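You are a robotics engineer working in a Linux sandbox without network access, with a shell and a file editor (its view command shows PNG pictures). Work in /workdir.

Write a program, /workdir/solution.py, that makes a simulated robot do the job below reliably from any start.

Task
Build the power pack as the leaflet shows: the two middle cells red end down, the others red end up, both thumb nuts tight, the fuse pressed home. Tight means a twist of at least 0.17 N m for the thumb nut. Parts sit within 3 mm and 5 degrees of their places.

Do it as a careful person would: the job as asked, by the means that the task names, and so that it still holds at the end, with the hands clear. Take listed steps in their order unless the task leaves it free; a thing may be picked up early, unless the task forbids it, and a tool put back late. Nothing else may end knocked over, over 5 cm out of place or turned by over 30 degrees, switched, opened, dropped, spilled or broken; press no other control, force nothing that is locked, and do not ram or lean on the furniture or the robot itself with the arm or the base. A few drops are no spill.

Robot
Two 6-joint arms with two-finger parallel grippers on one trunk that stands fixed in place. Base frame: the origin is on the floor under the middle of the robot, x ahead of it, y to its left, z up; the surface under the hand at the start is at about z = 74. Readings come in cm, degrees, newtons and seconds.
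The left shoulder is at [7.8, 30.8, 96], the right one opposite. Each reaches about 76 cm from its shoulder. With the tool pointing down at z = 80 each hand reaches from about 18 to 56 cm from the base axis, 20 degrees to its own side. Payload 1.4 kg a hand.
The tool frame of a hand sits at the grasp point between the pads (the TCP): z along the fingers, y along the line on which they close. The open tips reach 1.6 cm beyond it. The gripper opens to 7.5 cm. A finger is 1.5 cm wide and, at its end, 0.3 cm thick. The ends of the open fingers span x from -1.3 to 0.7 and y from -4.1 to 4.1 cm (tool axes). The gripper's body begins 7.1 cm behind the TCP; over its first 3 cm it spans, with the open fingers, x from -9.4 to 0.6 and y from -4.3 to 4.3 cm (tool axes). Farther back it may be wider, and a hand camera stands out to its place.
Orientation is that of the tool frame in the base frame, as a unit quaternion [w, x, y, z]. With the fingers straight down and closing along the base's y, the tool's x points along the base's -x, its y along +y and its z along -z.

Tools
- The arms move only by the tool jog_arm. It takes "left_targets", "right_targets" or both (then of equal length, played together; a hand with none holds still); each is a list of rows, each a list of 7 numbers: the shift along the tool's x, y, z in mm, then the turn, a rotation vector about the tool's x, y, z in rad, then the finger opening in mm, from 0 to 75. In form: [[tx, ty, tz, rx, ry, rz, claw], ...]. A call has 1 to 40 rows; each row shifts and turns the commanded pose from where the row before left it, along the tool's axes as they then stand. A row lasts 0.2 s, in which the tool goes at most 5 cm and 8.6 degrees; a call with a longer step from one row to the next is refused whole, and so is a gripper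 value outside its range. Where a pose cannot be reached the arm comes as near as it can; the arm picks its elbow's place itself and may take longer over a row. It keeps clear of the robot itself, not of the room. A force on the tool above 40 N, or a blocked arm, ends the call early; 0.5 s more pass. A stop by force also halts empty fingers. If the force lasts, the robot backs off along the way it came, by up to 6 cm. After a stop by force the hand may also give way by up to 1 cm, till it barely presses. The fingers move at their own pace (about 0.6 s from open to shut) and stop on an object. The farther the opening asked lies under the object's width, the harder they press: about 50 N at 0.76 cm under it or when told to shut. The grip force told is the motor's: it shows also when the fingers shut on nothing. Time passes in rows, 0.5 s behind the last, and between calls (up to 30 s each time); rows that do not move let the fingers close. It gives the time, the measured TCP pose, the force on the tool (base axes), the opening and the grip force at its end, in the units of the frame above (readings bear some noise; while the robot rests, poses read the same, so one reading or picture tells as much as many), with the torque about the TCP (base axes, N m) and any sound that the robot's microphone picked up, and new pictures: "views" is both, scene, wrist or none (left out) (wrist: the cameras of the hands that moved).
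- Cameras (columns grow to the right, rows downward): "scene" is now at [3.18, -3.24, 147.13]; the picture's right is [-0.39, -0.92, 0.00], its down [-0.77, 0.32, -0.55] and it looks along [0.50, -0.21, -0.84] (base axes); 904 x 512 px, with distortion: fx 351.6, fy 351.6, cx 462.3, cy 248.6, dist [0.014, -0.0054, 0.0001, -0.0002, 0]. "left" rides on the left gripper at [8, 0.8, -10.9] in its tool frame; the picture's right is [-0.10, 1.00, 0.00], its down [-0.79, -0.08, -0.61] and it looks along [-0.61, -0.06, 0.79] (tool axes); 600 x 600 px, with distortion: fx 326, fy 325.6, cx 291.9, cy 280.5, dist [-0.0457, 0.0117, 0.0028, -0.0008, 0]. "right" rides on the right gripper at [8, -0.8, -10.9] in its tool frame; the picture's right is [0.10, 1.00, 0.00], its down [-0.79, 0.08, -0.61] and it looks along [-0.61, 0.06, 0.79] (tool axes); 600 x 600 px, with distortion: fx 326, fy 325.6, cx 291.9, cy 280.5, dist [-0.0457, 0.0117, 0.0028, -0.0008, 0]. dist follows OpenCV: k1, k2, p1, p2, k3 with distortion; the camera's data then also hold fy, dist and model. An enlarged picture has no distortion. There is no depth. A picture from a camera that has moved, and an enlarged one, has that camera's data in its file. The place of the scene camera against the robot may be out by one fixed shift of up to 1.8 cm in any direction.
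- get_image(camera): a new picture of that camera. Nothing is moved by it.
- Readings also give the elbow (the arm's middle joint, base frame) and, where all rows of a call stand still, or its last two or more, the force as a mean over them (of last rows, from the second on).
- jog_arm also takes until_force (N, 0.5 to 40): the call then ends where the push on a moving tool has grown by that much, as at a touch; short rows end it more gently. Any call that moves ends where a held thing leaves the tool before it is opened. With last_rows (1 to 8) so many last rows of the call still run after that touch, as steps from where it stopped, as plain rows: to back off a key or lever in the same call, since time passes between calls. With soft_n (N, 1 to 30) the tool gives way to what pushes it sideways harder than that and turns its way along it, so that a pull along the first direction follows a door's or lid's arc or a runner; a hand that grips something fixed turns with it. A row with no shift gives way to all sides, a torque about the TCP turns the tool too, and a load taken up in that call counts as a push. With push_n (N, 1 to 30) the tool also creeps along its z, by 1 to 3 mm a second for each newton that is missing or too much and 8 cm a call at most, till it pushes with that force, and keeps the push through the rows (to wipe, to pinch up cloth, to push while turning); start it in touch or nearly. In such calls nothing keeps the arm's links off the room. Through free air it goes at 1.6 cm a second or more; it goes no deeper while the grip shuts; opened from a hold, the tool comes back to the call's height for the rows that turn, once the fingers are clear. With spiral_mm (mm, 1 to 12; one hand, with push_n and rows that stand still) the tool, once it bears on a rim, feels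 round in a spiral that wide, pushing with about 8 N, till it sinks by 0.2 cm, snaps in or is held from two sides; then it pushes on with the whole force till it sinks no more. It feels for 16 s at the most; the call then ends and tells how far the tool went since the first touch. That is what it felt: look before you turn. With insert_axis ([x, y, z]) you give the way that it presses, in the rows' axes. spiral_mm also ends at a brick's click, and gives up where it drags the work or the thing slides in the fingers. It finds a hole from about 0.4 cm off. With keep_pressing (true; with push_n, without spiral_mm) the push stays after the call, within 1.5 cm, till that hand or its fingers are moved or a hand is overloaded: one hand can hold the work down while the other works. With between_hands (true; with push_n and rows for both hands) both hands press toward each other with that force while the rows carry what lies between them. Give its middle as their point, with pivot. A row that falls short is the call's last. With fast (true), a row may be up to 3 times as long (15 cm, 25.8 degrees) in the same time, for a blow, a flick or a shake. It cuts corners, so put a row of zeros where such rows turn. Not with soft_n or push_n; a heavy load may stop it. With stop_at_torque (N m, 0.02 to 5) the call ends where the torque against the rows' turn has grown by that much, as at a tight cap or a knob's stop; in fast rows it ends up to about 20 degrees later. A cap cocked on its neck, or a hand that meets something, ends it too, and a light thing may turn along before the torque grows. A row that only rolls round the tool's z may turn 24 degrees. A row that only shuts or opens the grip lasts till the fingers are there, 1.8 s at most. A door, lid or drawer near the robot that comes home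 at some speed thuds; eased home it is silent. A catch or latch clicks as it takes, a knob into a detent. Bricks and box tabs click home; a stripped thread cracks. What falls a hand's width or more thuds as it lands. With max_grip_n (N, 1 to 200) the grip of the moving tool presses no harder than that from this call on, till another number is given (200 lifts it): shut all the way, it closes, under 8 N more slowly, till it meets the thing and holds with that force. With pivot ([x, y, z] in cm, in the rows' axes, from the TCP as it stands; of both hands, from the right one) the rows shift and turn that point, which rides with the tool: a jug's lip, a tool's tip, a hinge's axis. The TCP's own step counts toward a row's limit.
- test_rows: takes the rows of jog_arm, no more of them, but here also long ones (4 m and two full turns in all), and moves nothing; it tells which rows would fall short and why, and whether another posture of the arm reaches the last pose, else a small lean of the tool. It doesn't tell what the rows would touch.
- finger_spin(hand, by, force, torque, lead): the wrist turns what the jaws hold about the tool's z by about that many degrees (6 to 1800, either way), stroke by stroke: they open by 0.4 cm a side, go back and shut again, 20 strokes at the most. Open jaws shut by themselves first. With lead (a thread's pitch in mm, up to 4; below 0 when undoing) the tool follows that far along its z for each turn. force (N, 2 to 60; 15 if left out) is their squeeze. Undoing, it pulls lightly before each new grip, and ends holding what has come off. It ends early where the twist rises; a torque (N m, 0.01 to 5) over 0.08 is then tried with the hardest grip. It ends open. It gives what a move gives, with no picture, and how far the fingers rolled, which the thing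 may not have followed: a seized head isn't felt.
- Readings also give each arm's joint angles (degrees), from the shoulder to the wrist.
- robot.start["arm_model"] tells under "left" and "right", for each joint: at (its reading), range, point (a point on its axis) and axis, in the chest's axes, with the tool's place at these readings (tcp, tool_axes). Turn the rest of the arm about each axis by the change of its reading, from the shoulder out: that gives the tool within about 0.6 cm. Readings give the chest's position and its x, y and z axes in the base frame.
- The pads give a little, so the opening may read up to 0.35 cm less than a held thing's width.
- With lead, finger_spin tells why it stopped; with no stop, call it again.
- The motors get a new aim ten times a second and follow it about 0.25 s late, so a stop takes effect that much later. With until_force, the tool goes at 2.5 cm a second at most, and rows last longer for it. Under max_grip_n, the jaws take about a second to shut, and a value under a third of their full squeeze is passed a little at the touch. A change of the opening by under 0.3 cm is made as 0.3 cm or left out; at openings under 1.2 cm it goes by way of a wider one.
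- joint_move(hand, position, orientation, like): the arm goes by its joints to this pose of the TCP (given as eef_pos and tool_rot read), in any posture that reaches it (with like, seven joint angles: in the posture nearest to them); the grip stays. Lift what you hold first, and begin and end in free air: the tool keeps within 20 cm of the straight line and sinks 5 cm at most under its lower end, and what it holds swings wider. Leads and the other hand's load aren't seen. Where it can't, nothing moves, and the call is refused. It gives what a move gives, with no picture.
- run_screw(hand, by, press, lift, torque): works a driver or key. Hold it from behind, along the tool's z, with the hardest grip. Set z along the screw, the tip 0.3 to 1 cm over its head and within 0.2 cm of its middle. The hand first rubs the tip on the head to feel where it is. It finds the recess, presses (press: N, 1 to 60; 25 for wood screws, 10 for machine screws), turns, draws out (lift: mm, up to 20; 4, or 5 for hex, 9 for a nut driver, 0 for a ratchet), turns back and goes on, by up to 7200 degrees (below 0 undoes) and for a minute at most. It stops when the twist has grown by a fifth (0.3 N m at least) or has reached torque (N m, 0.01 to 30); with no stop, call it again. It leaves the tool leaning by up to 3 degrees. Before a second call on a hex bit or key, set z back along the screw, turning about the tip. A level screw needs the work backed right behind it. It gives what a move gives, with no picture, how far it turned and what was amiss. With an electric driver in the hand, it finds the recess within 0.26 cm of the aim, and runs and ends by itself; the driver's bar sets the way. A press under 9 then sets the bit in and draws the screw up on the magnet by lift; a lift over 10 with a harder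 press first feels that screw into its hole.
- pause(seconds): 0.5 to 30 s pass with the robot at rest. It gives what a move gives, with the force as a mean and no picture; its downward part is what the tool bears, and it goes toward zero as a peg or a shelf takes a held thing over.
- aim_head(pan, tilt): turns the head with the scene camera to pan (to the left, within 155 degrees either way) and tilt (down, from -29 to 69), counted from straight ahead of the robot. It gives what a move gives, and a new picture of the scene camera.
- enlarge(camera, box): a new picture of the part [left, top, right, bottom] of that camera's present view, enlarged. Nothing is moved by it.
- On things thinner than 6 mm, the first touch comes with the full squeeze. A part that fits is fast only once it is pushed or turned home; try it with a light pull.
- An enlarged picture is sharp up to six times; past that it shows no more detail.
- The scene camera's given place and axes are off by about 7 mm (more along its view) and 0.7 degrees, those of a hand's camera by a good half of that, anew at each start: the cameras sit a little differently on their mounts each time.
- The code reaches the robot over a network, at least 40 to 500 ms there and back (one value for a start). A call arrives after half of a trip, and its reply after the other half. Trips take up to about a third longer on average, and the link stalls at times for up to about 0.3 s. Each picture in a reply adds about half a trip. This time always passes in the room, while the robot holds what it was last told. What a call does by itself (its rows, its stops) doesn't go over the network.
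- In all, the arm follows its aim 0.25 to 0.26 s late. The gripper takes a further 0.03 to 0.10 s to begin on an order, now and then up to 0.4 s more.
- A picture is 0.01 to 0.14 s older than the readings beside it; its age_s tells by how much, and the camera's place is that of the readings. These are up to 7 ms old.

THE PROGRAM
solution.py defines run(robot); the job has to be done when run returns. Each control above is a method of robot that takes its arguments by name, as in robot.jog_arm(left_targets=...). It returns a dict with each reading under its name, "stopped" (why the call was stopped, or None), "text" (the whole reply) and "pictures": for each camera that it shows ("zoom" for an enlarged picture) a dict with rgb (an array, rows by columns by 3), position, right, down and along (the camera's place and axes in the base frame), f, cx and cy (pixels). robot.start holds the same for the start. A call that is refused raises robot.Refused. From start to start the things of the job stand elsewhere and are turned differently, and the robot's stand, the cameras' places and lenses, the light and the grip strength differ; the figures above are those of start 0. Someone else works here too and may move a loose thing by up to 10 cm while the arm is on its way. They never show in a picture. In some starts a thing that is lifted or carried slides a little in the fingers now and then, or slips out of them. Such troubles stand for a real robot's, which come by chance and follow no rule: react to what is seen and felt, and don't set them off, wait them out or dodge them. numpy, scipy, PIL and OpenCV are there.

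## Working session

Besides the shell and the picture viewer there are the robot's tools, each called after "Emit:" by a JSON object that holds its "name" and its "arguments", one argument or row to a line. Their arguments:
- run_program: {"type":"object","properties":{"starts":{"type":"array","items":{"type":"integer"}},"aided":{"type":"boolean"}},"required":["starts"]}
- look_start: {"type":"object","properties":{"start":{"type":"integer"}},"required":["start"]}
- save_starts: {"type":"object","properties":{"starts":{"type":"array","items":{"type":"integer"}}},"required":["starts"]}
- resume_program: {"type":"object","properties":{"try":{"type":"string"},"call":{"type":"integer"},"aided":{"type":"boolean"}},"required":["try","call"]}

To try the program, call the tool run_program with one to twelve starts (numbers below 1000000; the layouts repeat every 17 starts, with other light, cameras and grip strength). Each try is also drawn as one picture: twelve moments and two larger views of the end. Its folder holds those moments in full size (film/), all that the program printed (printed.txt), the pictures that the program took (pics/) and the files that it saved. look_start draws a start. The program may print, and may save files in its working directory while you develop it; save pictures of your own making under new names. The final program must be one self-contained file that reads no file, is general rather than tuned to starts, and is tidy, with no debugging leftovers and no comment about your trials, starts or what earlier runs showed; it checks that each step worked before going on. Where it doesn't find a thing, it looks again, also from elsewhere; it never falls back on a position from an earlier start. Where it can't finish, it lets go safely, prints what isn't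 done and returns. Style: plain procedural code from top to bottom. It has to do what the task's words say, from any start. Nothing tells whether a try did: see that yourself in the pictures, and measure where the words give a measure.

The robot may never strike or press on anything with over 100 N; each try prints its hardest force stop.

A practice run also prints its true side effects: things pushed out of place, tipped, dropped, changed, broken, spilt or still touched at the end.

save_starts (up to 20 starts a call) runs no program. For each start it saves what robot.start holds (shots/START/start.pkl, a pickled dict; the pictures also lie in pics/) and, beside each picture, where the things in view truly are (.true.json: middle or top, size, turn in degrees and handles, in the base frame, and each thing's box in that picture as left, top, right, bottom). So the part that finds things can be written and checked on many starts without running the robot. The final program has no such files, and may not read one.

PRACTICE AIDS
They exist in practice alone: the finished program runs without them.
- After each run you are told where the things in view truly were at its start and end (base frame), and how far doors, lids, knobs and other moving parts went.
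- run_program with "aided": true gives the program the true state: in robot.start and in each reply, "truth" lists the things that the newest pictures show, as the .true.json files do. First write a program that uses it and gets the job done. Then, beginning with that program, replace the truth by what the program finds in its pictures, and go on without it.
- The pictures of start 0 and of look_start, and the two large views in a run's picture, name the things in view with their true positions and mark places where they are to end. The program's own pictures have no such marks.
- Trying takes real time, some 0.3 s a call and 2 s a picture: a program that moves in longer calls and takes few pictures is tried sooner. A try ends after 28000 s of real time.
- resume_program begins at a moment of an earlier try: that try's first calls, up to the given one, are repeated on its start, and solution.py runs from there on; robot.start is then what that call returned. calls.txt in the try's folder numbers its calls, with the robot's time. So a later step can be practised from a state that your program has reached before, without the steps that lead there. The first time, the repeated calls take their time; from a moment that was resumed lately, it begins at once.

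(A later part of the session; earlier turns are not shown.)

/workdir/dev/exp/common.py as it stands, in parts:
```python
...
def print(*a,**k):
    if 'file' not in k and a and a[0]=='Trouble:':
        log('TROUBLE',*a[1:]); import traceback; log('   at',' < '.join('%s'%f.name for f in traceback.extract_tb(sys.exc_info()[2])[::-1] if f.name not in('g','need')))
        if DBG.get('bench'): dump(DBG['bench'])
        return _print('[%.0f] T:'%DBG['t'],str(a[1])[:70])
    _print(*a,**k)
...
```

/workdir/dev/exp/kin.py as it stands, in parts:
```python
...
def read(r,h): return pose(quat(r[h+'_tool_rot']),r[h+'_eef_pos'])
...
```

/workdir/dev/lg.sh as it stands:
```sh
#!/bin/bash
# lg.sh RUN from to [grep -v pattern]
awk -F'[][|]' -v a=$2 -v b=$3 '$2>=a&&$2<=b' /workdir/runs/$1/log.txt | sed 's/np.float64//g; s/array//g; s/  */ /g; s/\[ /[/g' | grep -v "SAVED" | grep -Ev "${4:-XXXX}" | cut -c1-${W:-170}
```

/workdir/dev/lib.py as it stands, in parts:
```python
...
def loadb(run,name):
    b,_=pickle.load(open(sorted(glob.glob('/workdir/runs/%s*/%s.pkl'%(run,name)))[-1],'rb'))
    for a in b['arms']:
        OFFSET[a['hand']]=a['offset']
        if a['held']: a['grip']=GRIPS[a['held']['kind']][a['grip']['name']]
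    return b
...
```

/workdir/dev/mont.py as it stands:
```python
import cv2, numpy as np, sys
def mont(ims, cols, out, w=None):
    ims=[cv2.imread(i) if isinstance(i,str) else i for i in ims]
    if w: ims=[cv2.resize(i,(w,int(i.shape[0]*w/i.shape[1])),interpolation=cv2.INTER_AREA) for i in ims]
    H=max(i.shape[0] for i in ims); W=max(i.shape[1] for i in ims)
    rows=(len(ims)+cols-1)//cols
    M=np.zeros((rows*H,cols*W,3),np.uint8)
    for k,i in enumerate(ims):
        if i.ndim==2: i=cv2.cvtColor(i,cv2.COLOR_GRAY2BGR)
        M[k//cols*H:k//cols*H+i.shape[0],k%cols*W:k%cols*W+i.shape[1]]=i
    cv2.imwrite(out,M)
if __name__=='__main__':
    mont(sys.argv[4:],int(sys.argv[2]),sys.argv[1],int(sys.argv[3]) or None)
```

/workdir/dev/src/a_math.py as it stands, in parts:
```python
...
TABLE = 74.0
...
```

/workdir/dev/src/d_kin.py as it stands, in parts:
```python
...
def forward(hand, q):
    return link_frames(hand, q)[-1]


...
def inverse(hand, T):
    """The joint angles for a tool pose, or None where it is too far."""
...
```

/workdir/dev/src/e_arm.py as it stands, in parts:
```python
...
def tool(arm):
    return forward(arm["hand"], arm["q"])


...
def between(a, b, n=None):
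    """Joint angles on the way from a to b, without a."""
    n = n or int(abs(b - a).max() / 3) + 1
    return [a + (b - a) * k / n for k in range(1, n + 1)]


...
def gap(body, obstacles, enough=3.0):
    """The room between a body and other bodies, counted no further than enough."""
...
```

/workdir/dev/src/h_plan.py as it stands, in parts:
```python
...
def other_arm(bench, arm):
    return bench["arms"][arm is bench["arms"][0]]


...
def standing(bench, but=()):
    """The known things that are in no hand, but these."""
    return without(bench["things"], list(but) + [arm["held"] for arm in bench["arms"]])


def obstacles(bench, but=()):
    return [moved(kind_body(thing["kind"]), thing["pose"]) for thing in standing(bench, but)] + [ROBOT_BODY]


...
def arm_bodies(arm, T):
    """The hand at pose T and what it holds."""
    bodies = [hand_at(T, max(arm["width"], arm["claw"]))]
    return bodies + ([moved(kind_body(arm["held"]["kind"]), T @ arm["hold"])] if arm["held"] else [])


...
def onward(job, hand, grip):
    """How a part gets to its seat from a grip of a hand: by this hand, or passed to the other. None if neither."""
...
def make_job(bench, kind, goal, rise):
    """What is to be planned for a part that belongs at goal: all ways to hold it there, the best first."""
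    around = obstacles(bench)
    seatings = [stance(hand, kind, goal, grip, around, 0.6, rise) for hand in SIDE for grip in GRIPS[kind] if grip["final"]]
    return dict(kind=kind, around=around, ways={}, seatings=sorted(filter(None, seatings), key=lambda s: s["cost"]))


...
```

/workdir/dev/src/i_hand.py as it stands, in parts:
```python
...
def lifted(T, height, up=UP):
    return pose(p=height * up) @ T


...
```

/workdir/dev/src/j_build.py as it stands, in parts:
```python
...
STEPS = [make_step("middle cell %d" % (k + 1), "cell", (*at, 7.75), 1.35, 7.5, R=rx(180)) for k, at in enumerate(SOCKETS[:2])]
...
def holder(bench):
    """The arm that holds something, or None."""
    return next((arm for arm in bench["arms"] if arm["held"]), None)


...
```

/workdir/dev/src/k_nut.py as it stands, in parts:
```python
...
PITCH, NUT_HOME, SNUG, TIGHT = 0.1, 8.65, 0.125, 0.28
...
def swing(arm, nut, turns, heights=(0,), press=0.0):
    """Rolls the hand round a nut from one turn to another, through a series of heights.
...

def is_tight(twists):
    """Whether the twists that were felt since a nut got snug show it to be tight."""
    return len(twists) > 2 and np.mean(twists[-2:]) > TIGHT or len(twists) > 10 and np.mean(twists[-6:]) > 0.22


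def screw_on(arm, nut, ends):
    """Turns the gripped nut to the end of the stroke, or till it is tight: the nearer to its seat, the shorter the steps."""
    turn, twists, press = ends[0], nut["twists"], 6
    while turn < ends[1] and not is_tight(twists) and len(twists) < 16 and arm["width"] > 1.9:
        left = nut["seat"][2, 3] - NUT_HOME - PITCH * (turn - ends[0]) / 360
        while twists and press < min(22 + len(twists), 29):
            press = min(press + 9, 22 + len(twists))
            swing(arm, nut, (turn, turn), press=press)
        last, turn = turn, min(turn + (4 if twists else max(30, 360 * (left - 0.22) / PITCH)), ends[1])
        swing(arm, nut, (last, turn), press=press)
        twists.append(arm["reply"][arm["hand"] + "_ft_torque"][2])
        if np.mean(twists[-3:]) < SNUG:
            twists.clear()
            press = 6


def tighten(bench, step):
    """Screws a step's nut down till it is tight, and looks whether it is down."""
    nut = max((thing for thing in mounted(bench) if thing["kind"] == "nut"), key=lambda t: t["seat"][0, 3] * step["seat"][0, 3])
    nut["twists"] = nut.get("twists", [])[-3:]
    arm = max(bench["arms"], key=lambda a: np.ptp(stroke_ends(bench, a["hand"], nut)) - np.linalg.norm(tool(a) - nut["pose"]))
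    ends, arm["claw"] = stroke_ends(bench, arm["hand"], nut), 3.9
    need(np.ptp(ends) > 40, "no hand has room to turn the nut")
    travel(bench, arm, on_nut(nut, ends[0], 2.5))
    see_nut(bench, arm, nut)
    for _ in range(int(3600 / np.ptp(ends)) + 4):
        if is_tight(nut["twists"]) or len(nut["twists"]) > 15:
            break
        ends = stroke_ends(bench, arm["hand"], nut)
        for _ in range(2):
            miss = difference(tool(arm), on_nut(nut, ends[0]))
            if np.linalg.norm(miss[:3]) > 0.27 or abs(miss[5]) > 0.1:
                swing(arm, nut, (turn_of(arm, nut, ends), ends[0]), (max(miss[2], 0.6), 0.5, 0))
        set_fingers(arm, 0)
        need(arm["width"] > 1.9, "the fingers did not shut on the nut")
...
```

Emit:
{"name": "resume_program", "arguments": {
  "try": "034_start6",
  "call": 368
}}

```text
start 6: the program ran to its end; ended at 1682 s after 349 calls; force stops 0; side effects: none; picture: runs/038_start6/film.png
truly, at the start (base frame, cm): pack base middle [50.5, -1.5, 78.9], turned -90.0 degrees; cell middle [59.9, 24.2, 77.2], turned 49.0 degrees; cell middle [54.9, 16.7, 77.6], turned -90.0 degrees; cell middle [59.3, -2.8, 77.2], turned 88.0 degrees; cell middle [47.3, 24.7, 77.2], turned -94.0 degrees; cell middle [49.5, 16.7, 77.6], turned -90.0 degrees; cell middle [34.6, -8.1, 77.2], turned -60.0 degrees; spacer frame middle [37.7, 16.3, 74.4], turned -115.0 degrees; wide contact cap middle [61.3, -9.6, 74.6], turned 108.0 degrees; narrow contact cap middle [35.8, -21.8, 74.6], turned 117.0 degrees; protection board middle [51.5, -19.0, 76.2], turned -97.0 degrees; thumb nut middle [35.7, 1.8, 74.7], turned 167.0 degrees; thumb nut middle [40.4, 1.3, 74.7], turned -76.0 degrees; fuse middle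 [42.7, -22.0, 74.4], turned -153.0 degrees; blue plug middle [38.1, 41.5, 74.6], turned -90.0 degrees; white plug middle [37.9, 37.0, 74.6], turned -90.0 degrees
truly, at the end (base frame, cm): pack base middle [38.9, -8.5, 78.9], turned -153.0 degrees; cell middle [37.3, -11.3, 78.5], turned -96.0 degrees; cell middle [40.6, -5.8, 78.5], turned 140.0 degrees; cell middle [35.7, -8.3, 78.5], turned 96.0 degrees; cell middle [39.7, -10.0, 78.5], turned 59.0 degrees; cell middle [38.2, -7.0, 78.5], turned -47.0 degrees; cell middle [42.1, -8.9, 78.5], turned -12.0 degrees; spacer frame middle [38.9, -8.5, 80.6], turned -153.0 degrees; wide contact cap middle [40.1, -7.9, 81.7], turned 27.0 degrees; narrow contact cap middle [36.6, -9.8, 81.7], turned -152.0 degrees; protection board middle [38.8, -8.5, 82.4], turned -153.0 degrees; thumb nut middle [43.9, -6.0, 83.3], turned -88.0 degrees; thumb nut middle [33.9, -11.1, 83.3], turned 173.0 degrees; fuse middle [39.4, -32.9, 74.4], turned -1.0 degrees; blue plug middle [38.1, 41.5, 74.6], turned -90.0 degrees; white plug middle [37.9, 37.0, 74.6], turned -90.0 degrees
[1467] T: there is no free way for the left hand
[1482] T: there is no free way for the left hand
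[1516] T: there is no free way for the left hand
[1551] T: there is no free way for the left hand
[1586] T: there is no free way for the left hand
[1620] T: there is no free way for the left hand
[1656] T: there is no free way for the left hand
Not done: fit the fuse
```

```bash
cd /workdir/dev; W=150 ./lg.sh 038_start6 368 620 "P 0.0|pack score" | head -130
```

```text
[368|0] == g thumb nut 1
[368|0] > tighten thumb nut 1
[370|849] nut left 0.619 [37.33 -4.58] -90.2 []
[374|864] swing [160. 384.] P 6 at 383.4 w 2.3 off [0.12 -0.07 0.15] [-1.6, 1.4, 3.1] T 0.06
[377|870] nut left 0.564 [37.37 -4.59] -90.3 []
[380|883] swing [160. 384.] P 6 at 383.9 w 2.3 off [-0.04 -0.15 0.22] [-0.1, 0.9, 3.4] T -0.01
[383|890] nut left 0.478 [37.32 -4.61] -90.3 []
[385|901] swing [160. 384.] P 6 at 383.4 w 2.27 off [-0.04 -0.11 0.07] [-1.3, 2.2, 4.1] T 0.04
[388|908] nut left 0.474 [37.33 -4.58] -90.3 []
[390|918] swing [160. 384.] P 6 at 383.6 w 2.27 off [0.04 -0.1 0.21] [0.4, 0.4, 4.2] T 0.07
[393|925] nut left 0.407 [37.3 -4.61] -90.5 []
[395|935] swing [156. 384.] P 6 at 383.4 w 2.23 off [0.2 -0.11 0.05] [0.4, -1.4, 4.8] T 0.02
[398|942] nut left 0.311 [37.3 -4.66] -90.5 []
[400|953] swing [160. 384.] P 6 at 383.5 w 2.23 off [0.06 -0.12 0.12] [-0.6, 0.8, 5.0] T 0.02
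[403|960] nut left 0.323 [37.36 -4.58] -90.3 []
[405|971] swing [156. 384.] P 6 at 383.7 w 2.2 off [0.06 -0.12 0.19] [-0.8, 2.7, 4.6] T -0.07
[408|978] nut left 0.179 [37.34 -4.56] -90.4 []
[410|983] swing [160. 190.] P 6 at 190.1 w 2.23 off [0. 0.06 -0.08] [0.5, -0.1, 5.7] T 0.04
[411|986] swing [190. 220.] P 6 at 220.0 w 2.23 off [0.06 0.09 -0.08] [-0.6, 0.1, 4.7] T 0.03
[412|989] swing [220. 250.] P 6 at 249.7 w 2.23 off [0.13 0.01 -0.08] [-0.8, 0.0, 5.6] T 0.01
[413|992] swing [250. 280.] P 6 at 279.6 w 2.2 off [0.12 -0.02 -0.11] [0.1, -0.8, 5.9] T -0.01
[414|994] swing [280. 310.] P 6 at 309.7 w 2.2 off [0.11 -0.05 -0.09] [0.9, 0.1, 5.7] T 0.02
[415|997] swing [310. 340.] P 6 at 339.7 w 2.2 off [0.09 -0.07 -0.08] [0.1, 0.4, 4.0] T 0.05
[416|1000] swing [340. 370.] P 6 at 369.9 w 2.2 off [0.06 -0.09 -0.05] [-1.4, 2.5, 4.5] T 0.04
[417|1002] swing [370. 384.] P 6 at 383.7 w 2.2 off [0.05 -0.1 -0.03] [1.4, -1.1, 4.8] T -0.01
[420|1009] nut left 0.161 [37.4 -4.53] -90.3 []
[422|1014] swing [156. 186.] P 6 at 185.8 w 2.16 off [0.1 0.11 0.15] [-0.8, -1.1, 4.6] T 0.03
[423|1017] swing [186. 216.] P 6 at 215.6 w 2.12 off [0.24 0.08 0.13] [-0.9, 1.8, 4.1] T 0.01
[424|1020] swing [216. 246.] P 6 at 245.7 w 2.12 off [0.27 0.08 0.11] [-0.8, 0.2, 4.2] T 0.03
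[425|1023] swing [246. 276.] P 6 at 275.6 w 2.12 off [0.28 -0.01 0.11] [-2.4, 1.6, 3.4] T 0.02
[426|1026] swing [276. 306.] P 6 at 305.6 w 2.12 off [0.22 -0.14 0.14] [-3.8, 3.5, 3.0] T 0.0
[427|1029] swing [306. 336.] P 6 at 335.5 w 2.12 off [0.13 -0.14 0.15] [0.7, 1.1, 5.1] T 0.07
[428|1032] swing [336. 366.] P 6 at 365.3 w 2.12 off [0.09 -0.08 0.16] [0.2, 0.3, 4.4] T 0.02
[429|1034] swing [366. 384.] P 6 at 383.4 w 2.12 off [0.13 -0.08 0.18] [-1.0, -0.2, 3.8] T 0.05
[432|1041] nut left 0.090 [37.29 -4.57] -90.5 []
[434|1046] swing [156. 186.] P 6 at 186.0 w 2.12 off [-0.05 0.06 0.11] [-2.3, 2.0, 3.8] T -0.01
[435|1049] swing [186. 216.] P 6 at 215.9 w 2.12 off [-0.05 0.06 0.07] [2.2, -1.5, 6.8] T 0.01
[436|1052] swing [216. 246.] P 6 at 245.7 w 2.12 off [0. 0.06 0.07] [0.0, 0.0, 5.1] T 0.02
[437|1055] swing [246. 276.] P 6 at 275.7 w 2.12 off [0.03 0.02 0.06] [-1.8, 1.7, 4.9] T -0.02
[438|1058] swing [276. 306.] P 6 at 305.6 w 2.12 off [0.05 -0.01 0.07] [-1.7, 2.4, 2.7] T 0.06
[439|1060] swing [306. 336.] P 6 at 334.5 w 2.12 off [0.01 -0.02 0.06] [-0.9, 1.6, 3.4] T 0.19
[440|1063] swing [336. 336.] P 15 at 335.0 w 2.12 off [-0.01 -0.07 0.19] [-1.4, 1.6, 11.6] T 0.1
[441|1065] swing [336. 336.] P 23 at 335.0 w 2.12 off [-0.05 -0.13 0.33] [-1.8, 1.7, 18.2] T 0.1
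[442|1067] swing [336. 340.] P 23 at 338.2 w 2.12 off [-0.03 -0.12 0.34] [-2.0, 0.7, 19.7] T 0.21
[443|1069] swing [340. 340.] P 24 at 338.6 w 2.12 off [-0.03 -0.12 0.35] [-2.4, 2.0, 19.2] T 0.14
[444|1071] swing [340. 344.] P 24 at 342.2 w 2.12 off [-0.07 -0.14 0.38] [-2.7, 3.2, 19.2] T 0.23
[445|1073] swing [344. 344.] P 25 at 342.4 w 2.12 off [-0.11 -0.15 0.39] [-0.8, 3.4, 20.2] T 0.12
[446|1075] swing [344. 348.] P 25 at 345.9 w 2.16 off [-0.08 -0.16 0.43] [-2.4, 3.7, 20.3] T 0.24
[447|1077] swing [348. 348.] P 26 at 346.3 w 2.16 off [-0.07 -0.23 0.51] [-0.4, -0.9, 22.3] T 0.19
[448|1079] swing [348. 352.] P 26 at 349.5 w 2.16 off [-0.08 -0.16 0.45] [-3.6, 2.8, 20.9] T 0.28
[449|1081] swing [352. 352.] P 27 at 350.0 w 2.16 off [-0.08 -0.16 0.46] [-0.8, 2.0, 22.5] T 0.27
[450|1083] swing [352. 356.] P 27 at 353.3 w 2.16 off [-0.1 -0.22 0.52] [-1.1, 1.3, 23.1] T 0.35
[451|1085] swing [356. 356.] P 28 at 353.8 w 2.16 off [-0.12 -0.18 0.5 ] [-1.5, 1.7, 22.5] T 0.26
[452|1087] swing [356. 360.] P 28 at 357.1 w 2.16 off [-0.09 -0.33 0.62] [-2.3, 0.5, 23.0] T 0.45
[453|1090] swing [360. 360.] P 29 at 357.7 w 2.16 off [-0.12 -0.33 0.62] [-1.2, 1.7, 24.3] T 0.3
[454|1092] swing [360. 364.] P 29 at 360.9 w 2.16 off [-0.11 -0.33 0.61] [-2.9, 1.9, 23.6] T 0.49
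[455|1094] swing [364. 368.] P 29 at 364.7 w 2.16 off [-0.16 -0.42 0.65] [-2.0, 1.9, 24.6] T 0.48
[456|1096] swing [368. 372.] P 29 at 369.1 w 2.16 off [-0.22 -0.41 0.66] [-2.7, 2.3, 24.3] T 0.35
[457|1098] swing [372. 376.] P 29 at 373.2 w 2.16 off [-0.3 -0.49 0.7 ] [-2.0, 1.3, 25.0] T 0.43
[458|1100] swing [376. 380.] P 29 at 377.2 w 2.16 off [-0.33 -0.49 0.74] [-1.8, 2.5, 24.9] T 0.3
[459|1102] swing [380. 384.] P 29 at 381.3 w 2.16 off [-0.44 -0.49 0.78] [-3.4, 2.3, 23.5] T 0.4
[462|1109] nut left 0.060 [35.64 -4.45] -105.9 [0.19, 0.21, 0.23, 0.24, 0.28, 0.35, 0.45, 0.49, 0.48, 0.35, 0.43, 0.3, 0.4]
[463|1114] == seat_part thumb nut 2
[463|1114] > pick_up nut right
[466|1124] locate nut True [0.93] moved [-0.25 0.06 -0.15] turn [-0.74 0.02 -1.18] at [34.46 -32.93 74.05]
[468|1128] grasp right nut lean 0 miss [-0.08 0.18 -0.1 -0.13 -0.02 -0.07] w 2.27 q [-14. 27. 129. 25. -0. 78.]
[470|1130] hold nut score [0.52, 0.98] change [0.05 0.03 0.02 -0.06 0.55 -0. ] vs grip [-0.03 0.03 -0.08 -0.06 0.53 -0. ] w 2.27
[472|1135] hold nut score [0.88, 0.87] change [-0. 0. 0. 0. 0. 0.] vs grip [-0.03 0.03 -0.08 -0.06 0.53 -0. ] w 2.27
[475|1141] hold nut score [0.74, 0.75] change [-0. -0. -0. -0. 0. -0.] vs grip [-0.03 0.03 -0.08 -0.06 0.53 -0. ] w 2.27
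[475|1141] trim [0.06 0.14] -0.1
[477|1144] hold nut score [0.8, 0.81] change [-0. 0. 0. 0. -0. -0.] vs grip [-0.03 0.03 -0.08 -0.06 0.53 -0. ] w 2.27
[477|1144] trim [-0.03 -0.03] -0.09
[478|1147] ENTER thumb nut 2 [0 0] True [-0.03 -0.09 0.07 -0.57 -0.44 -0.03] [-2.3, -1.3, -0.4]
[479|1149] SINK True [-0.02 0.05 0.06 0.05 0.11 -0.16] [-0.8, 0.3, 0.3]
[482|1153] SEAT nut [-0.01 0.04 0.06] tilt 1.6 [0.7, 0.73]
[482|1153] == g thumb nut 2
[482|1153] > tighten thumb nut 2
[484|1161] nut left 0.558 [35.61 -4.28] -105.4 []
[487|1174] swing [196. 424.] P 6 at 423.8 w 2.16 off [-0.19 -0.03 0.28] [-0.2, 0.4, 5.2] T 0.04
[490|1181] nut left 0.556 [35.65 -4.32] -105.4 []
[492|1193] swing [196. 424.] P 6 at 423.7 w 2.12 off [-0.37 -0.08 0.2 ] [0.8, 0.9, 5.1] T 0.0
[495|1200] nut left 0.466 [35.86 -4.59] -108.1 []
[497|1211] swing [192. 420.] P 6 at 420.0 w 2.12 off [-0.37 -0.15 0.19] [-0.9, -0.5, 3.7] T -0.01
[500|1218] nut left 0.406 [36.19 -4.99] -111.7 []
[503|1231] swing [188. 416.] P 6 at 415.5 w 2.12 off [-0.33 -0.16 0.2 ] [0.4, 1.0, 4.2] T 0.02
[506|1238] nut left 0.350 [36.37 -5.3 ] -114.3 []
[509|1252] swing [188. 416.] P 6 at 415.7 w 2.12 off [-0.08 -0.13 0.16] [-1.2, -0.6, 4.7] T 0.03
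[512|1259] nut left 0.290 [36.39 -5.32] -114.4 []
[514|1270] swing [188. 416.] P 6 at 416.1 w 2.12 off [-0.07 -0.17 0.13] [0.1, 1.4, 4.4] T 0.01
[517|1277] nut left 0.259 [36.33 -5.33] -114.3 []
[519|1287] swing [188. 328.] P 6 at 328.1 w 2.12 off [-0.17 -0.11 0.03] [0.2, 0.1, 6.0] T 0.0
[520|1290] swing [328. 358.] P 6 at 358.1 w 2.12 off [-0.19 -0.12 0.07] [-0.1, 1.4, 5.3] T -0.03
[521|1292] swing [358. 388.] P 6 at 388.2 w 2.12 off [-0.15 -0.1 0.08] [1.7, 0.5, 5.3] T 0.03
[522|1295] swing [388. 416.] P 6 at 415.8 w 2.12 off [-0.17 -0.14 0.1 ] [0.7, 0.1, 4.6] T 0.04
[525|1302] nut left 0.140 [36.36 -5.43] -114.5 []
[528|1311] swing [188. 218.] P 6 at 217.7 w 2.16 off [-0.21 -0.01 0.17] [2.4, 1.4, 6.4] T 0.03
[529|1313] swing [218. 248.] P 6 at 247.4 w 2.16 off [-0.14 0.03 0.18] [1.0, 0.1, 5.5] T 0.02
[530|1316] swing [248. 278.] P 6 at 277.6 w 2.16 off [-0.12 -0.02 0.17] [0.3, 0.3, 4.2] T -0.03
[531|1319] swing [278. 308.] P 6 at 307.7 w 2.12 off [-0.11 -0.03 0.17] [0.2, 0.6, 4.5] T 0.04
[532|1322] swing [308. 338.] P 6 at 337.6 w 2.12 off [-0.08 -0.06 0.2 ] [-0.5, -0.6, 4.2] T 0.07
[533|1325] swing [338. 368.] P 6 at 367.9 w 2.12 off [-0.15 -0.12 0.23] [-0.5, -0.4, 4.2] T 0.01
[534|1328] swing [368. 398.] P 6 at 398.0 w 2.12 off [-0.24 -0.14 0.24] [1.9, 2.4, 5.6] T 0.02
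[535|1330] swing [398. 416.] P 6 at 416.3 w 2.12 off [-0.22 -0.15 0.29] [0.6, 0.9, 2.9] T -0.04
[538|1337] nut left 0.116 [36.29 -5.46] -114.4 []
[540|1344] swing [188. 218.] P 6 at 217.7 w 2.12 off [-0.07 -0.08 -0.05] [1.3, 0.9, 6.1] T -0.03
[541|1346] swing [218. 248.] P 6 at 247.7 w 2.12 off [-0.06 -0.08 -0.08] [2.8, 2.3, 7.0] T 0.03
[542|1349] swing [248. 278.] P 6 at 277.6 w 2.12 off [-0.08 -0.05 -0.08] [0.5, 0.8, 5.5] T 0.0
[543|1352] swing [278. 308.] P 6 at 307.8 w 2.12 off [-0.07 -0.01 -0.08] [0.6, 0.1, 5.7] T 0.01
[544|1355] swing [308. 338.] P 6 at 337.7 w 2.12 off [-0.07 -0.07 -0.03] [-1.7, -0.3, 4.8] T -0.02
[545|1358] swing [338. 368.] P 6 at 367.9 w 2.12 off [-0.09 -0.07 0.01] [-0.3, 0.6, 5.5] T 0.0
[546|1361] swing [368. 398.] P 6 at 398.1 w 2.12 off [-0.07 -0.09 0.05] [-1.0, -0.3, 5.1] T 0.02
[547|1363] swing [398. 416.] P 6 at 415.8 w 2.12 off [-0.05 -0.07 0.07] [0.1, 1.0, 4.8] T 0.01
[550|1370] nut left 0.027 [36.28 -5.41] -114.4 []
[552|1376] swing [188. 218.] P 6 at 217.5 w 2.16 off [-0.12 0.02 0.13] [-0.1, -0.1, 4.8] T 0.07
[553|1379] swing [218. 248.] P 6 at 247.5 w 2.16 off [-0.09 -0.05 0.11] [-0.7, 0.5, 4.3] T 0.0
[554|1382] swing [248. 278.] P 6 at 277.6 w 2.16 off [-0.1 -0.07 0.11] [0.3, 0.9, 4.6] T 0.01
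[555|1384] swing [278. 308.] P 6 at 307.8 w 2.12 off [-0.12 -0.14 0.13] [0.6, -1.4, 3.9] T -0.01
[556|1387] swing [308. 338.] P 6 at 337.0 w 2.12 off [-0.14 -0.11 0.15] [0.7, 0.1, 4.7] T 0.08
[557|1390] swing [338. 368.] P 6 at 366.0 w 2.12 off [-0.05 -0.19 0.15] [-2.5, -1.5, 5.1] T 0.22
[558|1392] swing [368. 368.] P 15 at 366.4 w 2.12 off [-0.08 -0.21 0.26] [0.7, 0.7, 12.8] T 0.11
[559|1394] swing [368. 368.] P 23 at 366.9 w 2.12 off [-0.04 -0.28 0.35] [-1.6, -1.4, 19.7] T 0.15
[560|1396] swing [368. 372.] P 23 at 370.0 w 2.16 off [-0.05 -0.29 0.37] [-3.8, -2.7, 18.5] T 0.27
[561|1399] swing [372. 372.] P 24 at 370.4 w 2.16 off [-0.04 -0.26 0.4 ] [2.6, 0.8, 21.6] T 0.22
[562|1401] swing [372. 376.] P 24 at 373.7 w 2.16 off [-0.07 -0.28 0.41] [-2.0, -1.5, 20.8] T 0.31
[563|1403] swing [376. 376.] P 25 at 374.2 w 2.16 off [-0.08 -0.28 0.42] [-1.8, -0.9, 19.7] T 0.23
[564|1405] swing [376. 380.] P 25 at 377.6 w 2.16 off [-0.13 -0.32 0.47] [-2.4, -1.1, 20.8] T 0.32
[565|1407] swing [380. 380.] P 26 at 378.0 w 2.16 off [-0.13 -0.32 0.47] [-1.6, -0.3, 21.7] T 0.18
[566|1409] swing [380. 384.] P 26 at 381.3 w 2.16 off [-0.14 -0.37 0.48] [-2.7, -1.6, 20.7] T 0.38
[567|1411] swing [384. 384.] P 27 at 381.8 w 2.16 off [-0.15 -0.38 0.49] [-1.3, -0.6, 22.3] T 0.32
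[568|1413] swing [384. 388.] P 27 at 385.0 w 2.16 off [-0.17 -0.43 0.51] [-3.2, -0.9, 22.4] T 0.35
```

```bash
cd /workdir/dev; W=170 ./lg.sh 038_start6 569 640 "pack score|locate (rest|holder)" | head -60; grep -c -i crack ../runs/038_start6/log.txt; grep TEXT ../runs/038_start6/log.txt | head
```

```text
[569|1415] swing [388. 388.] P 28 at 385.5 w 2.16 off [-0.13 -0.55 0.56] [0.2, -0.7, 23.3] T 0.32
[570|1417] swing [388. 392.] P 28 at 388.9 w 2.16 off [-0.23 -0.49 0.53] [-1.9, -1.5, 23.4] T 0.39
[571|1419] swing [392. 392.] P 29 at 389.5 w 2.16 off [-0.22 -0.61 0.6 ] [-0.2, -0.3, 24.8] T 0.34
[572|1421] swing [392. 396.] P 29 at 393.4 w 2.16 off [-0.22 -0.66 0.68] [-1.3, -1.9, 24.5] T 0.35
[573|1423] swing [396. 400.] P 29 at 397.5 w 2.16 off [-0.35 -0.69 0.65] [-1.9, -1.0, 23.2] T 0.3
[574|1425] swing [400. 404.] P 29 at 401.2 w 2.16 off [-0.38 -0.83 0.62] [-2.0, -1.9, 23.0] T 0.36
[575|1428] swing [404. 408.] P 29 at 405.4 w 2.16 off [-0.53 -0.86 0.7 ] [-1.4, -2.1, 22.8] T 0.34
[576|1430] swing [408. 412.] P 29 at 409.3 w 2.16 off [-0.57 -0.97 0.7 ] [-0.3, -0.8, 24.0] T 0.35
[577|1432] swing [412. 416.] P 29 at 413.2 w 2.16 off [-0.6 -1.05 0.81] [-1.3, -1.6, 23.2] T 0.4
[579|1439] swing [413. 188.] P 0.0 at 188.0 w 3.89 off [0. -0.04 -0.17] [0.7, 0.3, -0.1] T 0.02
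[580|1439] nut left -0.042 [38.58 -8.42] -153.1 [0.22, 0.27, 0.31, 0.32, 0.38, 0.35, 0.39, 0.35, 0.3, 0.36, 0.34, 0.35, 0.4]
[581|1445] == seat_part fuse
[581|1445] > pick_up fuse right
[583|1454] locate fuse True [0.91] moved [0.1 -0.23 0.12] turn [0.33 -0.24 -0.18] at [42.92 -23.39 74.57]
[586|1460] grasp right fuse lean 0 miss [0.01 0.18 -0.04 -0.15 -0.11 -0.02] w 2.81 q [7. 41. 103. 37. 1. 70.]
[588|1462] hold fuse score [0.84, 0.98] change [0.04 0.03 -0.02 -0.29 0.34 0.31] vs grip [0.05 0.03 -0.06 -0.29 0.23 0.31] w 2.81
[588|1462] > hand_over right None
[590|1467] hold fuse score [1.0] change [-0. -0. -0. -0. -0. -0.] vs grip [0.05 0.03 -0.06 -0.29 0.23 0.31] w 2.81
[590|1467] TROUBLE there is no free way for the left hand
[590|1467] at route < travel < hand_over < fetch < seat_part < persist
[590|1467] > clear_hands
[593|1474] > survey
[598|1475] found [] missing []
[598|1475] > hand_over right None
[600|1482] hold fuse score [1.0] change [0. 0. -0. -0. -0. 0.] vs grip [0.05 0.03 -0.06 -0.29 0.23 0.31] w 2.81
[600|1482] TROUBLE there is no free way for the left hand
[600|1482] at route < travel < hand_over < fetch < seat_part < persist
[600|1482] > clear_hands
[603|1488] > survey
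[608|1489] found [] missing []
[608|1489] > put_down right
[610|1495] hold fuse score [0.98] change [-0. -0. -0. 0. -0. -0.] vs grip [0.05 0.03 -0.06 -0.29 0.23 0.31] w 2.81
[613|1502] > pick_up fuse right
[615|1504] locate fuse True [1.0] moved [0. 0.05 0.07] turn [0.87 0.32 -0.29] at [38.99 -29.85 74.54]
[617|1509] grasp right fuse lean 0 miss [0.07 -0.14 -0.08 0.17 0.2 0.12] w 2.81 q [4. 32. 119. 29. -1. -86.]
[619|1511] hold fuse score [0.3, 1.0] change [0.15 0.03 -0.02 0.01 -0.17 -0.45] vs grip [0.23 0.03 -0.1 0.01 0.03 -0.45] w 2.81
[619|1511] > hand_over right None
[621|1516] hold fuse score [1.0] change [0. -0. -0. -0. 0. 0.] vs grip [0.23 0.03 -0.1 0.01 0.03 -0.45] w 2.81
[621|1516] TROUBLE there is no free way for the left hand
[621|1516] at route < travel < hand_over < fetch < seat_part < persist
[621|1516] > clear_hands
[624|1523] > survey
[629|1524] found [] missing []
[629|1524] > put_down right
[631|1530] hold fuse score [1.0] change [0. -0. -0. 0. 0. -0.] vs grip [0.23 0.03 -0.1 0.01 0.03 -0.45] w 2.81
[634|1537] > pick_up fuse right
[636|1539] locate fuse True [1.0] moved [-0. -0.05 0.05] turn [0.92 -0.33 -0.27] at [38.99 -31.54 74.54]
[638|1543] grasp right fuse lean 0 miss [0.07 0.1 0.13 -0.19 0.43 -0.21] w 2.81 q [1. 32. 119. 29. -1. -89.]
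[640|1545] hold fuse score [0.86, 0.97] change [-0.03 0.02 -0.02 -0.37 0.47 -0.07] vs grip [0.04 0.02 0.12 -0.37 0.91 -0.07] w 2.81
[640|1545] > hand_over right None
0
```

```bash
cd /workdir/dev; python3 - <<'EOF'
s=open('src/k_nut.py').read()
a=s.index('def is_tight'); b=s.index('def tighten')
s=s[:a]+'''def is_tight(twists):
    """Whether the twists that were felt since a nut got snug show it to be tight."""
    return len(twists) > 2 and np.mean(twists[-2:]) > TIGHT or len(twists) > 9 and np.mean(twists[-6:]) > TIGHT - 0.06


def screw_on(arm, nut, ends):
    """Turns the gripped nut to the end of the stroke, or till it is tight: the nearer to its seat, the shorter the steps."""
    turn, twists, press = ends[0], nut["twists"], 6
    while turn < ends[1] and not is_tight(twists) and len(twists) < 13 and arm["width"] > 1.9:
        while twists and press < 26:
            press += 10
            swing(arm, nut, (turn, turn), press=press)
        left = nut["seat"][2, 3] - NUT_HOME - PITCH * (turn - ends[0]) / 360
        last, turn = turn, min(turn + (4 if twists else max(30, 360 * (left - 0.2) / PITCH)), ends[1])
        swing(arm, nut, (last, turn), press=press)
        twists.append(arm["reply"][arm["hand"] + "_ft_torque"][2])
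        if np.mean(twists[-3:]) < SNUG:
            twists.clear()
            press = 6


'''+s[b:]
s=s.replace('len(nut["twists"]) > 15','len(nut["twists"]) > 12')
open('src/k_nut.py','w').write(s)
EOF
cat lib.py | head -50; cat > an34.py <<'EOF'
from lib import *
b=loadb('/workdir/runs/038_start6/t590.pkl')
giver=holder(b); taker=other_arm(b,giver)
step=STEPS[-1]; job=make_job(b,'fuse',b['base']['pose']@step['seat'],step['rise'])
way=onward(job,giver['hand'],giver['grip']); place=way['meeting']; take=place['take']
print('giver',tool(giver)[:3,3],giver['q'].round(),'taker',taker['q'].round(),taker['claw'],taker['width'])
T=tool(giver)@giver['hold']@place['turn']; G=T@lifted(take['tool'],3.5,take['up'])
goal=inverse(taker['hand'],G); print('goal',G[:3,3],goal.round(),G[:3,2],G[:3,0])
hand=taker['hand']; around=obstacles(b)+arm_bodies(giver,tool(giver))
names=[t['kind'] for t in standing(b)]+['robot','giver','held']
for q in between(taker['q'],goal,14):
    A=forward(hand,q); body=arm_bodies(taker,A)[0]
    g=[(round(gap(body,[o]),1),n) for o,n in zip(around,names)]
    print(A[:3,3].round(),sorted(g)[:2],round(body['low'][2]-TABLE,1))
EOF
python3 an34.py
```

```text
import glob,pickle,sys,time,os,json
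for _f in sorted(glob.glob('/workdir/dev/src/*.py')): exec(compile(open(_f).read(),_f,'exec'))
np.set_printoptions(precision=2,suppress=True,linewidth=200)
sys.path.insert(0,'/workdir/dev')
from mont import mont
def overlay(pic,items,others=(),crop=True,scale=1,gamma=0.8):
    im=(255*(np.clip(pic['image'],0,255)/255)**gamma).astype(np.uint8)[...,::-1].copy()
    if scale!=1: im=cv2.resize(im,None,fx=scale,fy=scale,interpolation=cv2.INTER_CUBIC)
    U=[]
    for k,(shape,T) in enumerate(items):
        p,o,c,b=contour(shape,T,others); uv=(project(pic,move_points(T,p))+.5)*scale-.5; U.append(uv)
        for u in uv:
            if abs(u).max()<5000: cv2.circle(im,(int(u[0]*16),int(u[1]*16)),12,[(255,0,255),(0,255,255),(255,255,0)][k%3],-1,cv2.LINE_AA,4)
    if crop and sum(len(u) for u in U):
        U=np.concatenate(U); a=np.maximum(U.min(0)-25,0).astype(int); b=(U.max(0)+25).astype(int)
        if (b-a).min()>10 and a[0]<im.shape[1]-10 and a[1]<im.shape[0]-10: im=im[a[1]:b[1],a[0]:b[0]]
    return im
def undist(p,zoom=1.5,box=None):
    h,w=p['rgb'].shape[:2]; K=np.array([[p['f'],0,p['cx']],[0,p['fy'],p['cy']],[0,0,1]]); K2=K.copy(); K2[1,1]=p['f']; K2[:2]*=zoom
    m=cv2.initUndistortRectifyMap(K,np.array(p['dist']),None,K2,(int(w*zoom),int(h*zoom)),cv2.CV_32FC1)
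    return dict(p,rgb=cv2.remap(p['rgb'],*m,cv2.INTER_CUBIC),f=K2[0,0],cx=K2[0,2],cy=K2[1,2])
def loadb(run,name):
    b,_=pickle.load(open(sorted(glob.glob('/workdir/runs/%s*/%s.pkl'%(run,name)))[-1],'rb'))
    for a in b['arms']:
        OFFSET[a['hand']]=a['offset']
        if a['held']: a['grip']=GRIPS[a['held']['kind']][a['grip']['name']]
    return b
def readpic(f):
    j=json.load(open(f[:-4]+'.json')); j=j.get('camera_data',j)
    return dict(j,rgb=cv2.imread(f)[...,::-1].copy(),f=j.get('f',j.get('fx')))
class Replay:
    def __init__(s,run,k=0):
        fs=sorted(glob.glob(sorted(glob.glob('/workdir/runs/%s*'%run))[-1]+'/pics/*.png')); i=[n for n,f in enumerate(fs) if 'scene' in f and '/000' not in f][k]; s.fs=fs[i:]
    def aim_head(s,**k): return dict(pictures=dict(scene=readpic(s.fs.pop(0))))
    def enlarge(s,**k): return dict(pictures=dict(zoom=readpic(s.fs.pop(0))))Traceback (most recent call last):
  File "/workdir/dev/an34.py", line 2, in <module>
    b=loadb('/workdir/runs/038_start6/t590.pkl')
TypeError: loadb() missing 1 required positional argument: 'name'
```

```bash
cd /workdir/dev; sed -i "s#loadb('/workdir/runs/038_start6/t590.pkl')#loadb('038_start6','t590')#" an34.py; python3 an34.py
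```

```text
giver [29.18 -0.06 95.62] [ 31.  28.  92.  59. -49.  31.] taker [ 36.  -5. 105.  80.  -0.  36.] 2.3 3.89
goal [24.13  0.13 97.22] [-85.   9. 119.  35. -53.  58.] [ 0.81 -0.11 -0.58] [0.45 0.74 0.49]
[24. 44. 99.] [(3.0, 'base'), (3.0, 'board')] 23.8
[27. 42. 99.] [(3.0, 'base'), (3.0, 'board')] 23.0
[29. 40. 98.] [(3.0, 'base'), (3.0, 'board')] 22.4
[31. 38. 98.] [(3.0, 'base'), (3.0, 'board')] 21.8
[33. 35. 97.] [(3.0, 'base'), (3.0, 'board')] 21.3
[35. 31. 97.] [(3.0, 'base'), (3.0, 'board')] 21.0
[36. 28. 97.] [(3.0, 'base'), (3.0, 'board')] 20.7
[36. 24. 97.] [(3.0, 'base'), (3.0, 'board')] 20.5
[36. 19. 97.] [(2.6, 'giver'), (2.8, 'held')] 20.4
[35. 15. 97.] [(1.3, 'giver'), (2.4, 'held')] 20.3
[33. 11. 97.] [(-0.7, 'giver'), (0.8, 'held')] 20.3
[31.  7. 97.] [(0.5, 'giver'), (1.5, 'held')] 20.1
[28.  3. 97.] [(0.0, 'giver'), (0.7, 'held')] 19.4
[24.  0. 97.] [(2.0, 'held'), (2.3, 'giver')] 18.8
```

View /workdir/runs/038_start6/film.png

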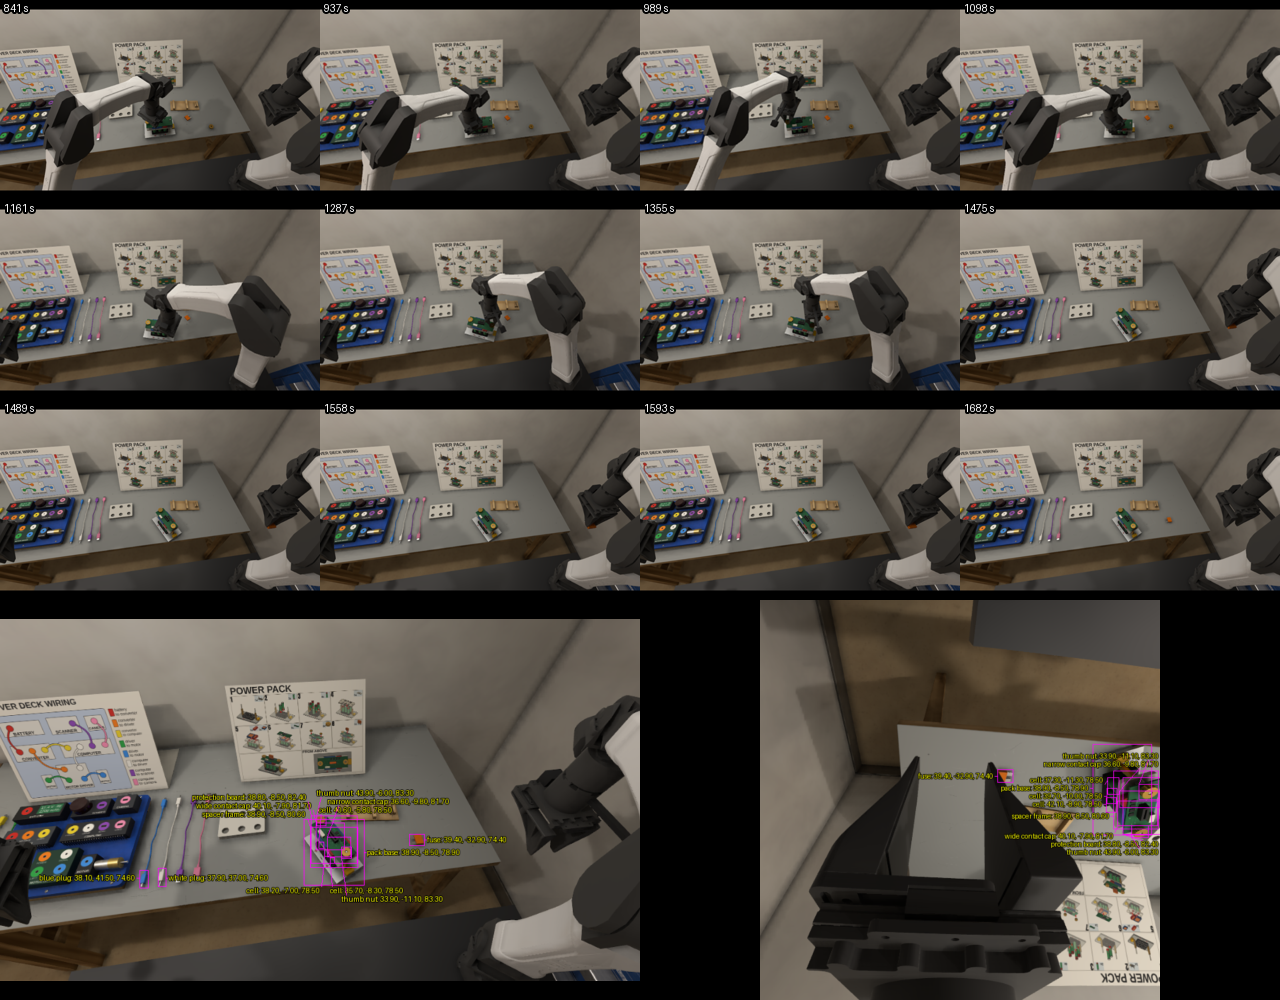

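```bash
cd /workdir/dev; cat exp/probe.py; cat src/f_calib.py
```

```text
def run(robot):
    hand='right'; A=read_pose(robot.start,hand); out=[]; t0=time.time()
    def row(A,B):
        d=difference(A,B); return [*(10*d[:3]).tolist(),*d[3:].tolist(),50.]
    cases=list(itertools.product((-14,-30,2),(75.5,79.5,85),(0,25,-20),range(-150,181,30)))
    for y,z,lean,yaw in cases:
        R=pointing(yaw,lean); xs=[x for x in np.arange(34,11,-1.) if room(hand,pose(R,(x,y,z)))>1]
        if len(xs)<3 or xs[-1]>27: continue
        qs=between(inverse(hand,A),inverse(hand,pose(R,(xs[0],y,z+6))),12)
        Ts=[A]+[forward(hand,q) for q in qs]+[pose(R,(x,y,z)) for x in xs]
        try: r=robot.test_rows(right_targets=[row(a,b) for a,b in zip(Ts,Ts[1:])])
        except robot.Refused as e: r=dict(text='REFUSED '+str(e))
        out.append(dict(y=y,z=z,lean=lean,yaw=yaw,xs=xs,text=r['text']))
    pickle.dump(out,open('probe.pkl','wb')); print(len(out)); print([o['text'][:400] for o in out[:3]])


# ----------------------------------------------------------------------------- looking with the hands

SIGHT = unit(np.array([-0.42, 0.0, 0.91]))


def corners_of(shape, T):
    return np.concatenate([move_points(T @ s["frame"], s["corners"]) for s in shape])


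def grid(reach, step, heights=(0.0,)):
    ticks = np.arange(-round(reach / step), round(reach / step) + 1) * step
    return np.array([(x, y, z) for x in ticks for y in ticks for z in heights if np.hypot(x, y) <= reach + step / 2])


def hand_picture(arm, u, v, half):
    """A square from a hand's camera, enlarged, with the camera's calibrated pose and the fingers that are in the way."""
    size = min(arm["lens"]["rgb"].shape[:2])
    half = int(np.clip(half, size / 8, size / 2))
    u, v = np.clip((u, v), half, size - half).astype(int).tolist()
    reply = arm["robot"].enlarge(camera=arm["hand"], box=[u - half, v - half, u + half, v + half])
    picture = prepare(reply["pictures"]["zoom"])
    own = placed(hand_outline(round(arm["width"], 1)), inv(arm["mount"]))
    return dict(picture, frame=tool(arm) @ arm["mount"], own=own, covered=coverage(picture, own))


@functools.lru_cache(200)
def hand_outline(opening):
    return fingers(opening + 0.1, 0.1) + PALM


def look(arm, points, margin=1.5):
    """A picture from a hand's camera that takes in these places."""
    lens = arm["lens"]
    seen = move_points(inv(tool(arm) @ arm["mount"]), points)
    uv = np.clip(project(lens, seen), 0, lens["rgb"].shape[0])
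    half = np.ptp(uv, axis=0).max() / 2 + margin * lens["f"] / max(seen[:, 2].mean(), 5)
    return hand_picture(arm, *(uv.min(0) + uv.max(0)) / 2, half)


def coverage(picture, solids):
    """Marks the pixels that these solids, given in the camera's frame, cover."""
    mask = np.zeros(picture["image"].shape[:2], np.float32)
    for s in solids:
        corners = move_points(s["frame"], s["corners"])
        corners = corners[corners[:, 2] > 0.5]
        if len(corners) > 2:
            cv2.fillConvexPoly(mask, cv2.convexHull(project(picture, corners).clip(-4000, 4000).astype(np.int32)), 1)
    return mask


def sighting_poses(hand, target, count):
    """Joint angles, as unlike each other as may be, from which a hand's camera sees a target from the robot's side."""
    options = []
    bearing = np.degrees(np.arctan2(target[1] - 30 * SIDE[hand], target[0] - 6))
    for turn, lean, sway, height in itertools.product(range(-90, 91, 15), (-10, 5, 20, 35), (-15, 0, 15), (17, 21)):
        R = rz(bearing + turn) @ rx(sway) @ pointing(0, lean)
        sight, camera = R @ SIGHT, R @ (8, 0, -10.9)
        distance = (TABLE + height + camera[2] - target[2]) / max(-sight[2], 0.01)
        T = pose(R, target - distance * sight - camera)
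        front = move_points(T, hand_body(7.5)["points"])[:, 0].max()
        if distance < 40 and room(hand, T) > 6 and T[0, 3] > 20 and front < target[0] + 5 and T[1, 3] * SIDE[hand] > -18:
            options.append(inverse(hand, T))
    if len(options) <= count:
        return options
    options = np.array(options)
    chosen = [options[np.argmin(np.linalg.norm(options - options.mean(0), axis=1))]]
    while len(chosen) < count:
        apart = np.linalg.norm((options[:, None] - np.array(chosen)) * (1, 1, 1, 1, 1, 0.7), axis=2)
        chosen.append(options[apart.min(1).argmax()])
    return sorted(chosen, key=lambda q: q[5] * SIDE[hand])


def find_fingers(arm, pictures):
    """Sets the camera's place on the hand from the fingers' outline in pictures with different backgrounds."""
    picture = dict(pictures[0], image=np.percentile([p["image"] for p in pictures], 75, axis=0).astype(np.float32))
    del picture["covered"]
    shape, expected = fingertips(), inv(arm["mount"])
    T = search(picture, shape, [expected], grid(1.0, 0.1, (-1, -0.5, 0, 0.5, 1)), slack=0.12, keep=1)[0][1]
    T, score, _ = refine(picture, shape, T, expected, (0.5, 0.5, 0.5, 0.02, 0.02, 0.02), reach=0.3)
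    arm["fingers"] = (T, np.array([0.06, 0.04, 0.1])) if score > 0.6 else (expected, np.full(3, 0.35))


def solve_offsets(arms, sightings, base):
    """Fits the joints' offsets, the cameras' mounts and the base's place to all sightings of the base."""

    def unpack(x):
        fits = {arm["hand"]: (v[:6], inv(nudge(arm["fingers"][0], np.r_[v[6:9], np.radians(v[9:])])))
                for arm, v in zip(arms, x[4:].reshape(-1, 12))}
        return fits, pose(p=x[:3]) @ base @ pose(rz(x[3]))

    def misses(x):
        fits, place = unpack(x)
        out = [x[:4] / (0.7, 0.7, 0.03, 0.4)]
        out += [v / np.r_[[2.5] * 6, arm["fingers"][1], [0.3] * 3] for arm, v in zip(arms, x[4:].reshape(-1, 12))]
        for hand, read, seen in sightings:
            d = difference(forward(hand, read + fits[hand][0]) @ fits[hand][1] @ seen, place)
            out.append(np.r_[d[:3] / (0.06, 0.06, 0.08), np.degrees(d[3:]) / 0.25])
        return np.concatenate(out)

    result = least_squares(misses, np.zeros(4 + 12 * len(arms)), loss="soft_l1", f_scale=2)
    fits, place = unpack(result.x)
    for arm in arms:
        offset, arm["mount"] = fits[arm["hand"]]
        arm["q"] = arm["q"] - arm["offset"] + offset
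        arm["offset"][:] = offset
    return place, float(np.sqrt(np.mean(result.fun[-6 * len(sightings):] ** 2)))


def park_pose(hand):
    return inverse(hand, pose(pointing(0), (22, 45 * SIDE[hand], 100)))


def calibrate(arms, base):
    """Looks at the base from several postures of each arm to learn where the hands and cameras truly are."""
    sightings, expected = [], base
    for arm in arms:
        arm.update(q=arm["q"] - arm["offset"], mount=arm["given_mount"], fingers=(inv(arm["given_mount"]), np.full(3, 0.35)))
        arm["offset"][:] = 0
    for arm in arms:
        lens, pictures, before = arm["lens"], [], len(sightings)
        for q in sighting_poses(arm["hand"], base[:3, 3] + 2 * UP, 5):
            drive(arm, paced(arm, between(arm["q"], q), 20))
            picture = hand_picture(arm, lens["cx"], lens["cy"] - 0.2 * lens["f"], 0.58 * lens["f"])
            pictures.append(picture)
            view = inv(picture["frame"])
            starts = [view @ expected @ pose(rz(turn)) for turn in (-6, 0, 6)]
            fits = []
            for _, T in search(picture, BASE, starts, grid(5, 0.3, (-2, 0, 2)), slack=0.3, keep=2):
                for reach in (1.0, 0.3):
                    T, score, _ = refine(picture, BASE, T, T, (2, 2, 2, 4, 4, 4), picture["own"], reach)
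                fits.append((score, T))
            score, T = max(fits, key=lambda fit: fit[0])
            if score > 0.6:
                sightings.append((arm["hand"], arm["q"] - arm["offset"], T))
                expected, _ = solve_offsets(arms, sightings, base)
        drive(arm, paced(arm, between(arm["q"], park_pose(arm["hand"])), 20))
        need(len(sightings) >= before + 3, "the %s hand's camera does not see the base" % arm["hand"])
        find_fingers(arm, pictures)
    place, misfit = solve_offsets(arms, sightings, base)
    need(misfit < 3.5, "the looks at the base do not agree")
    return place
```

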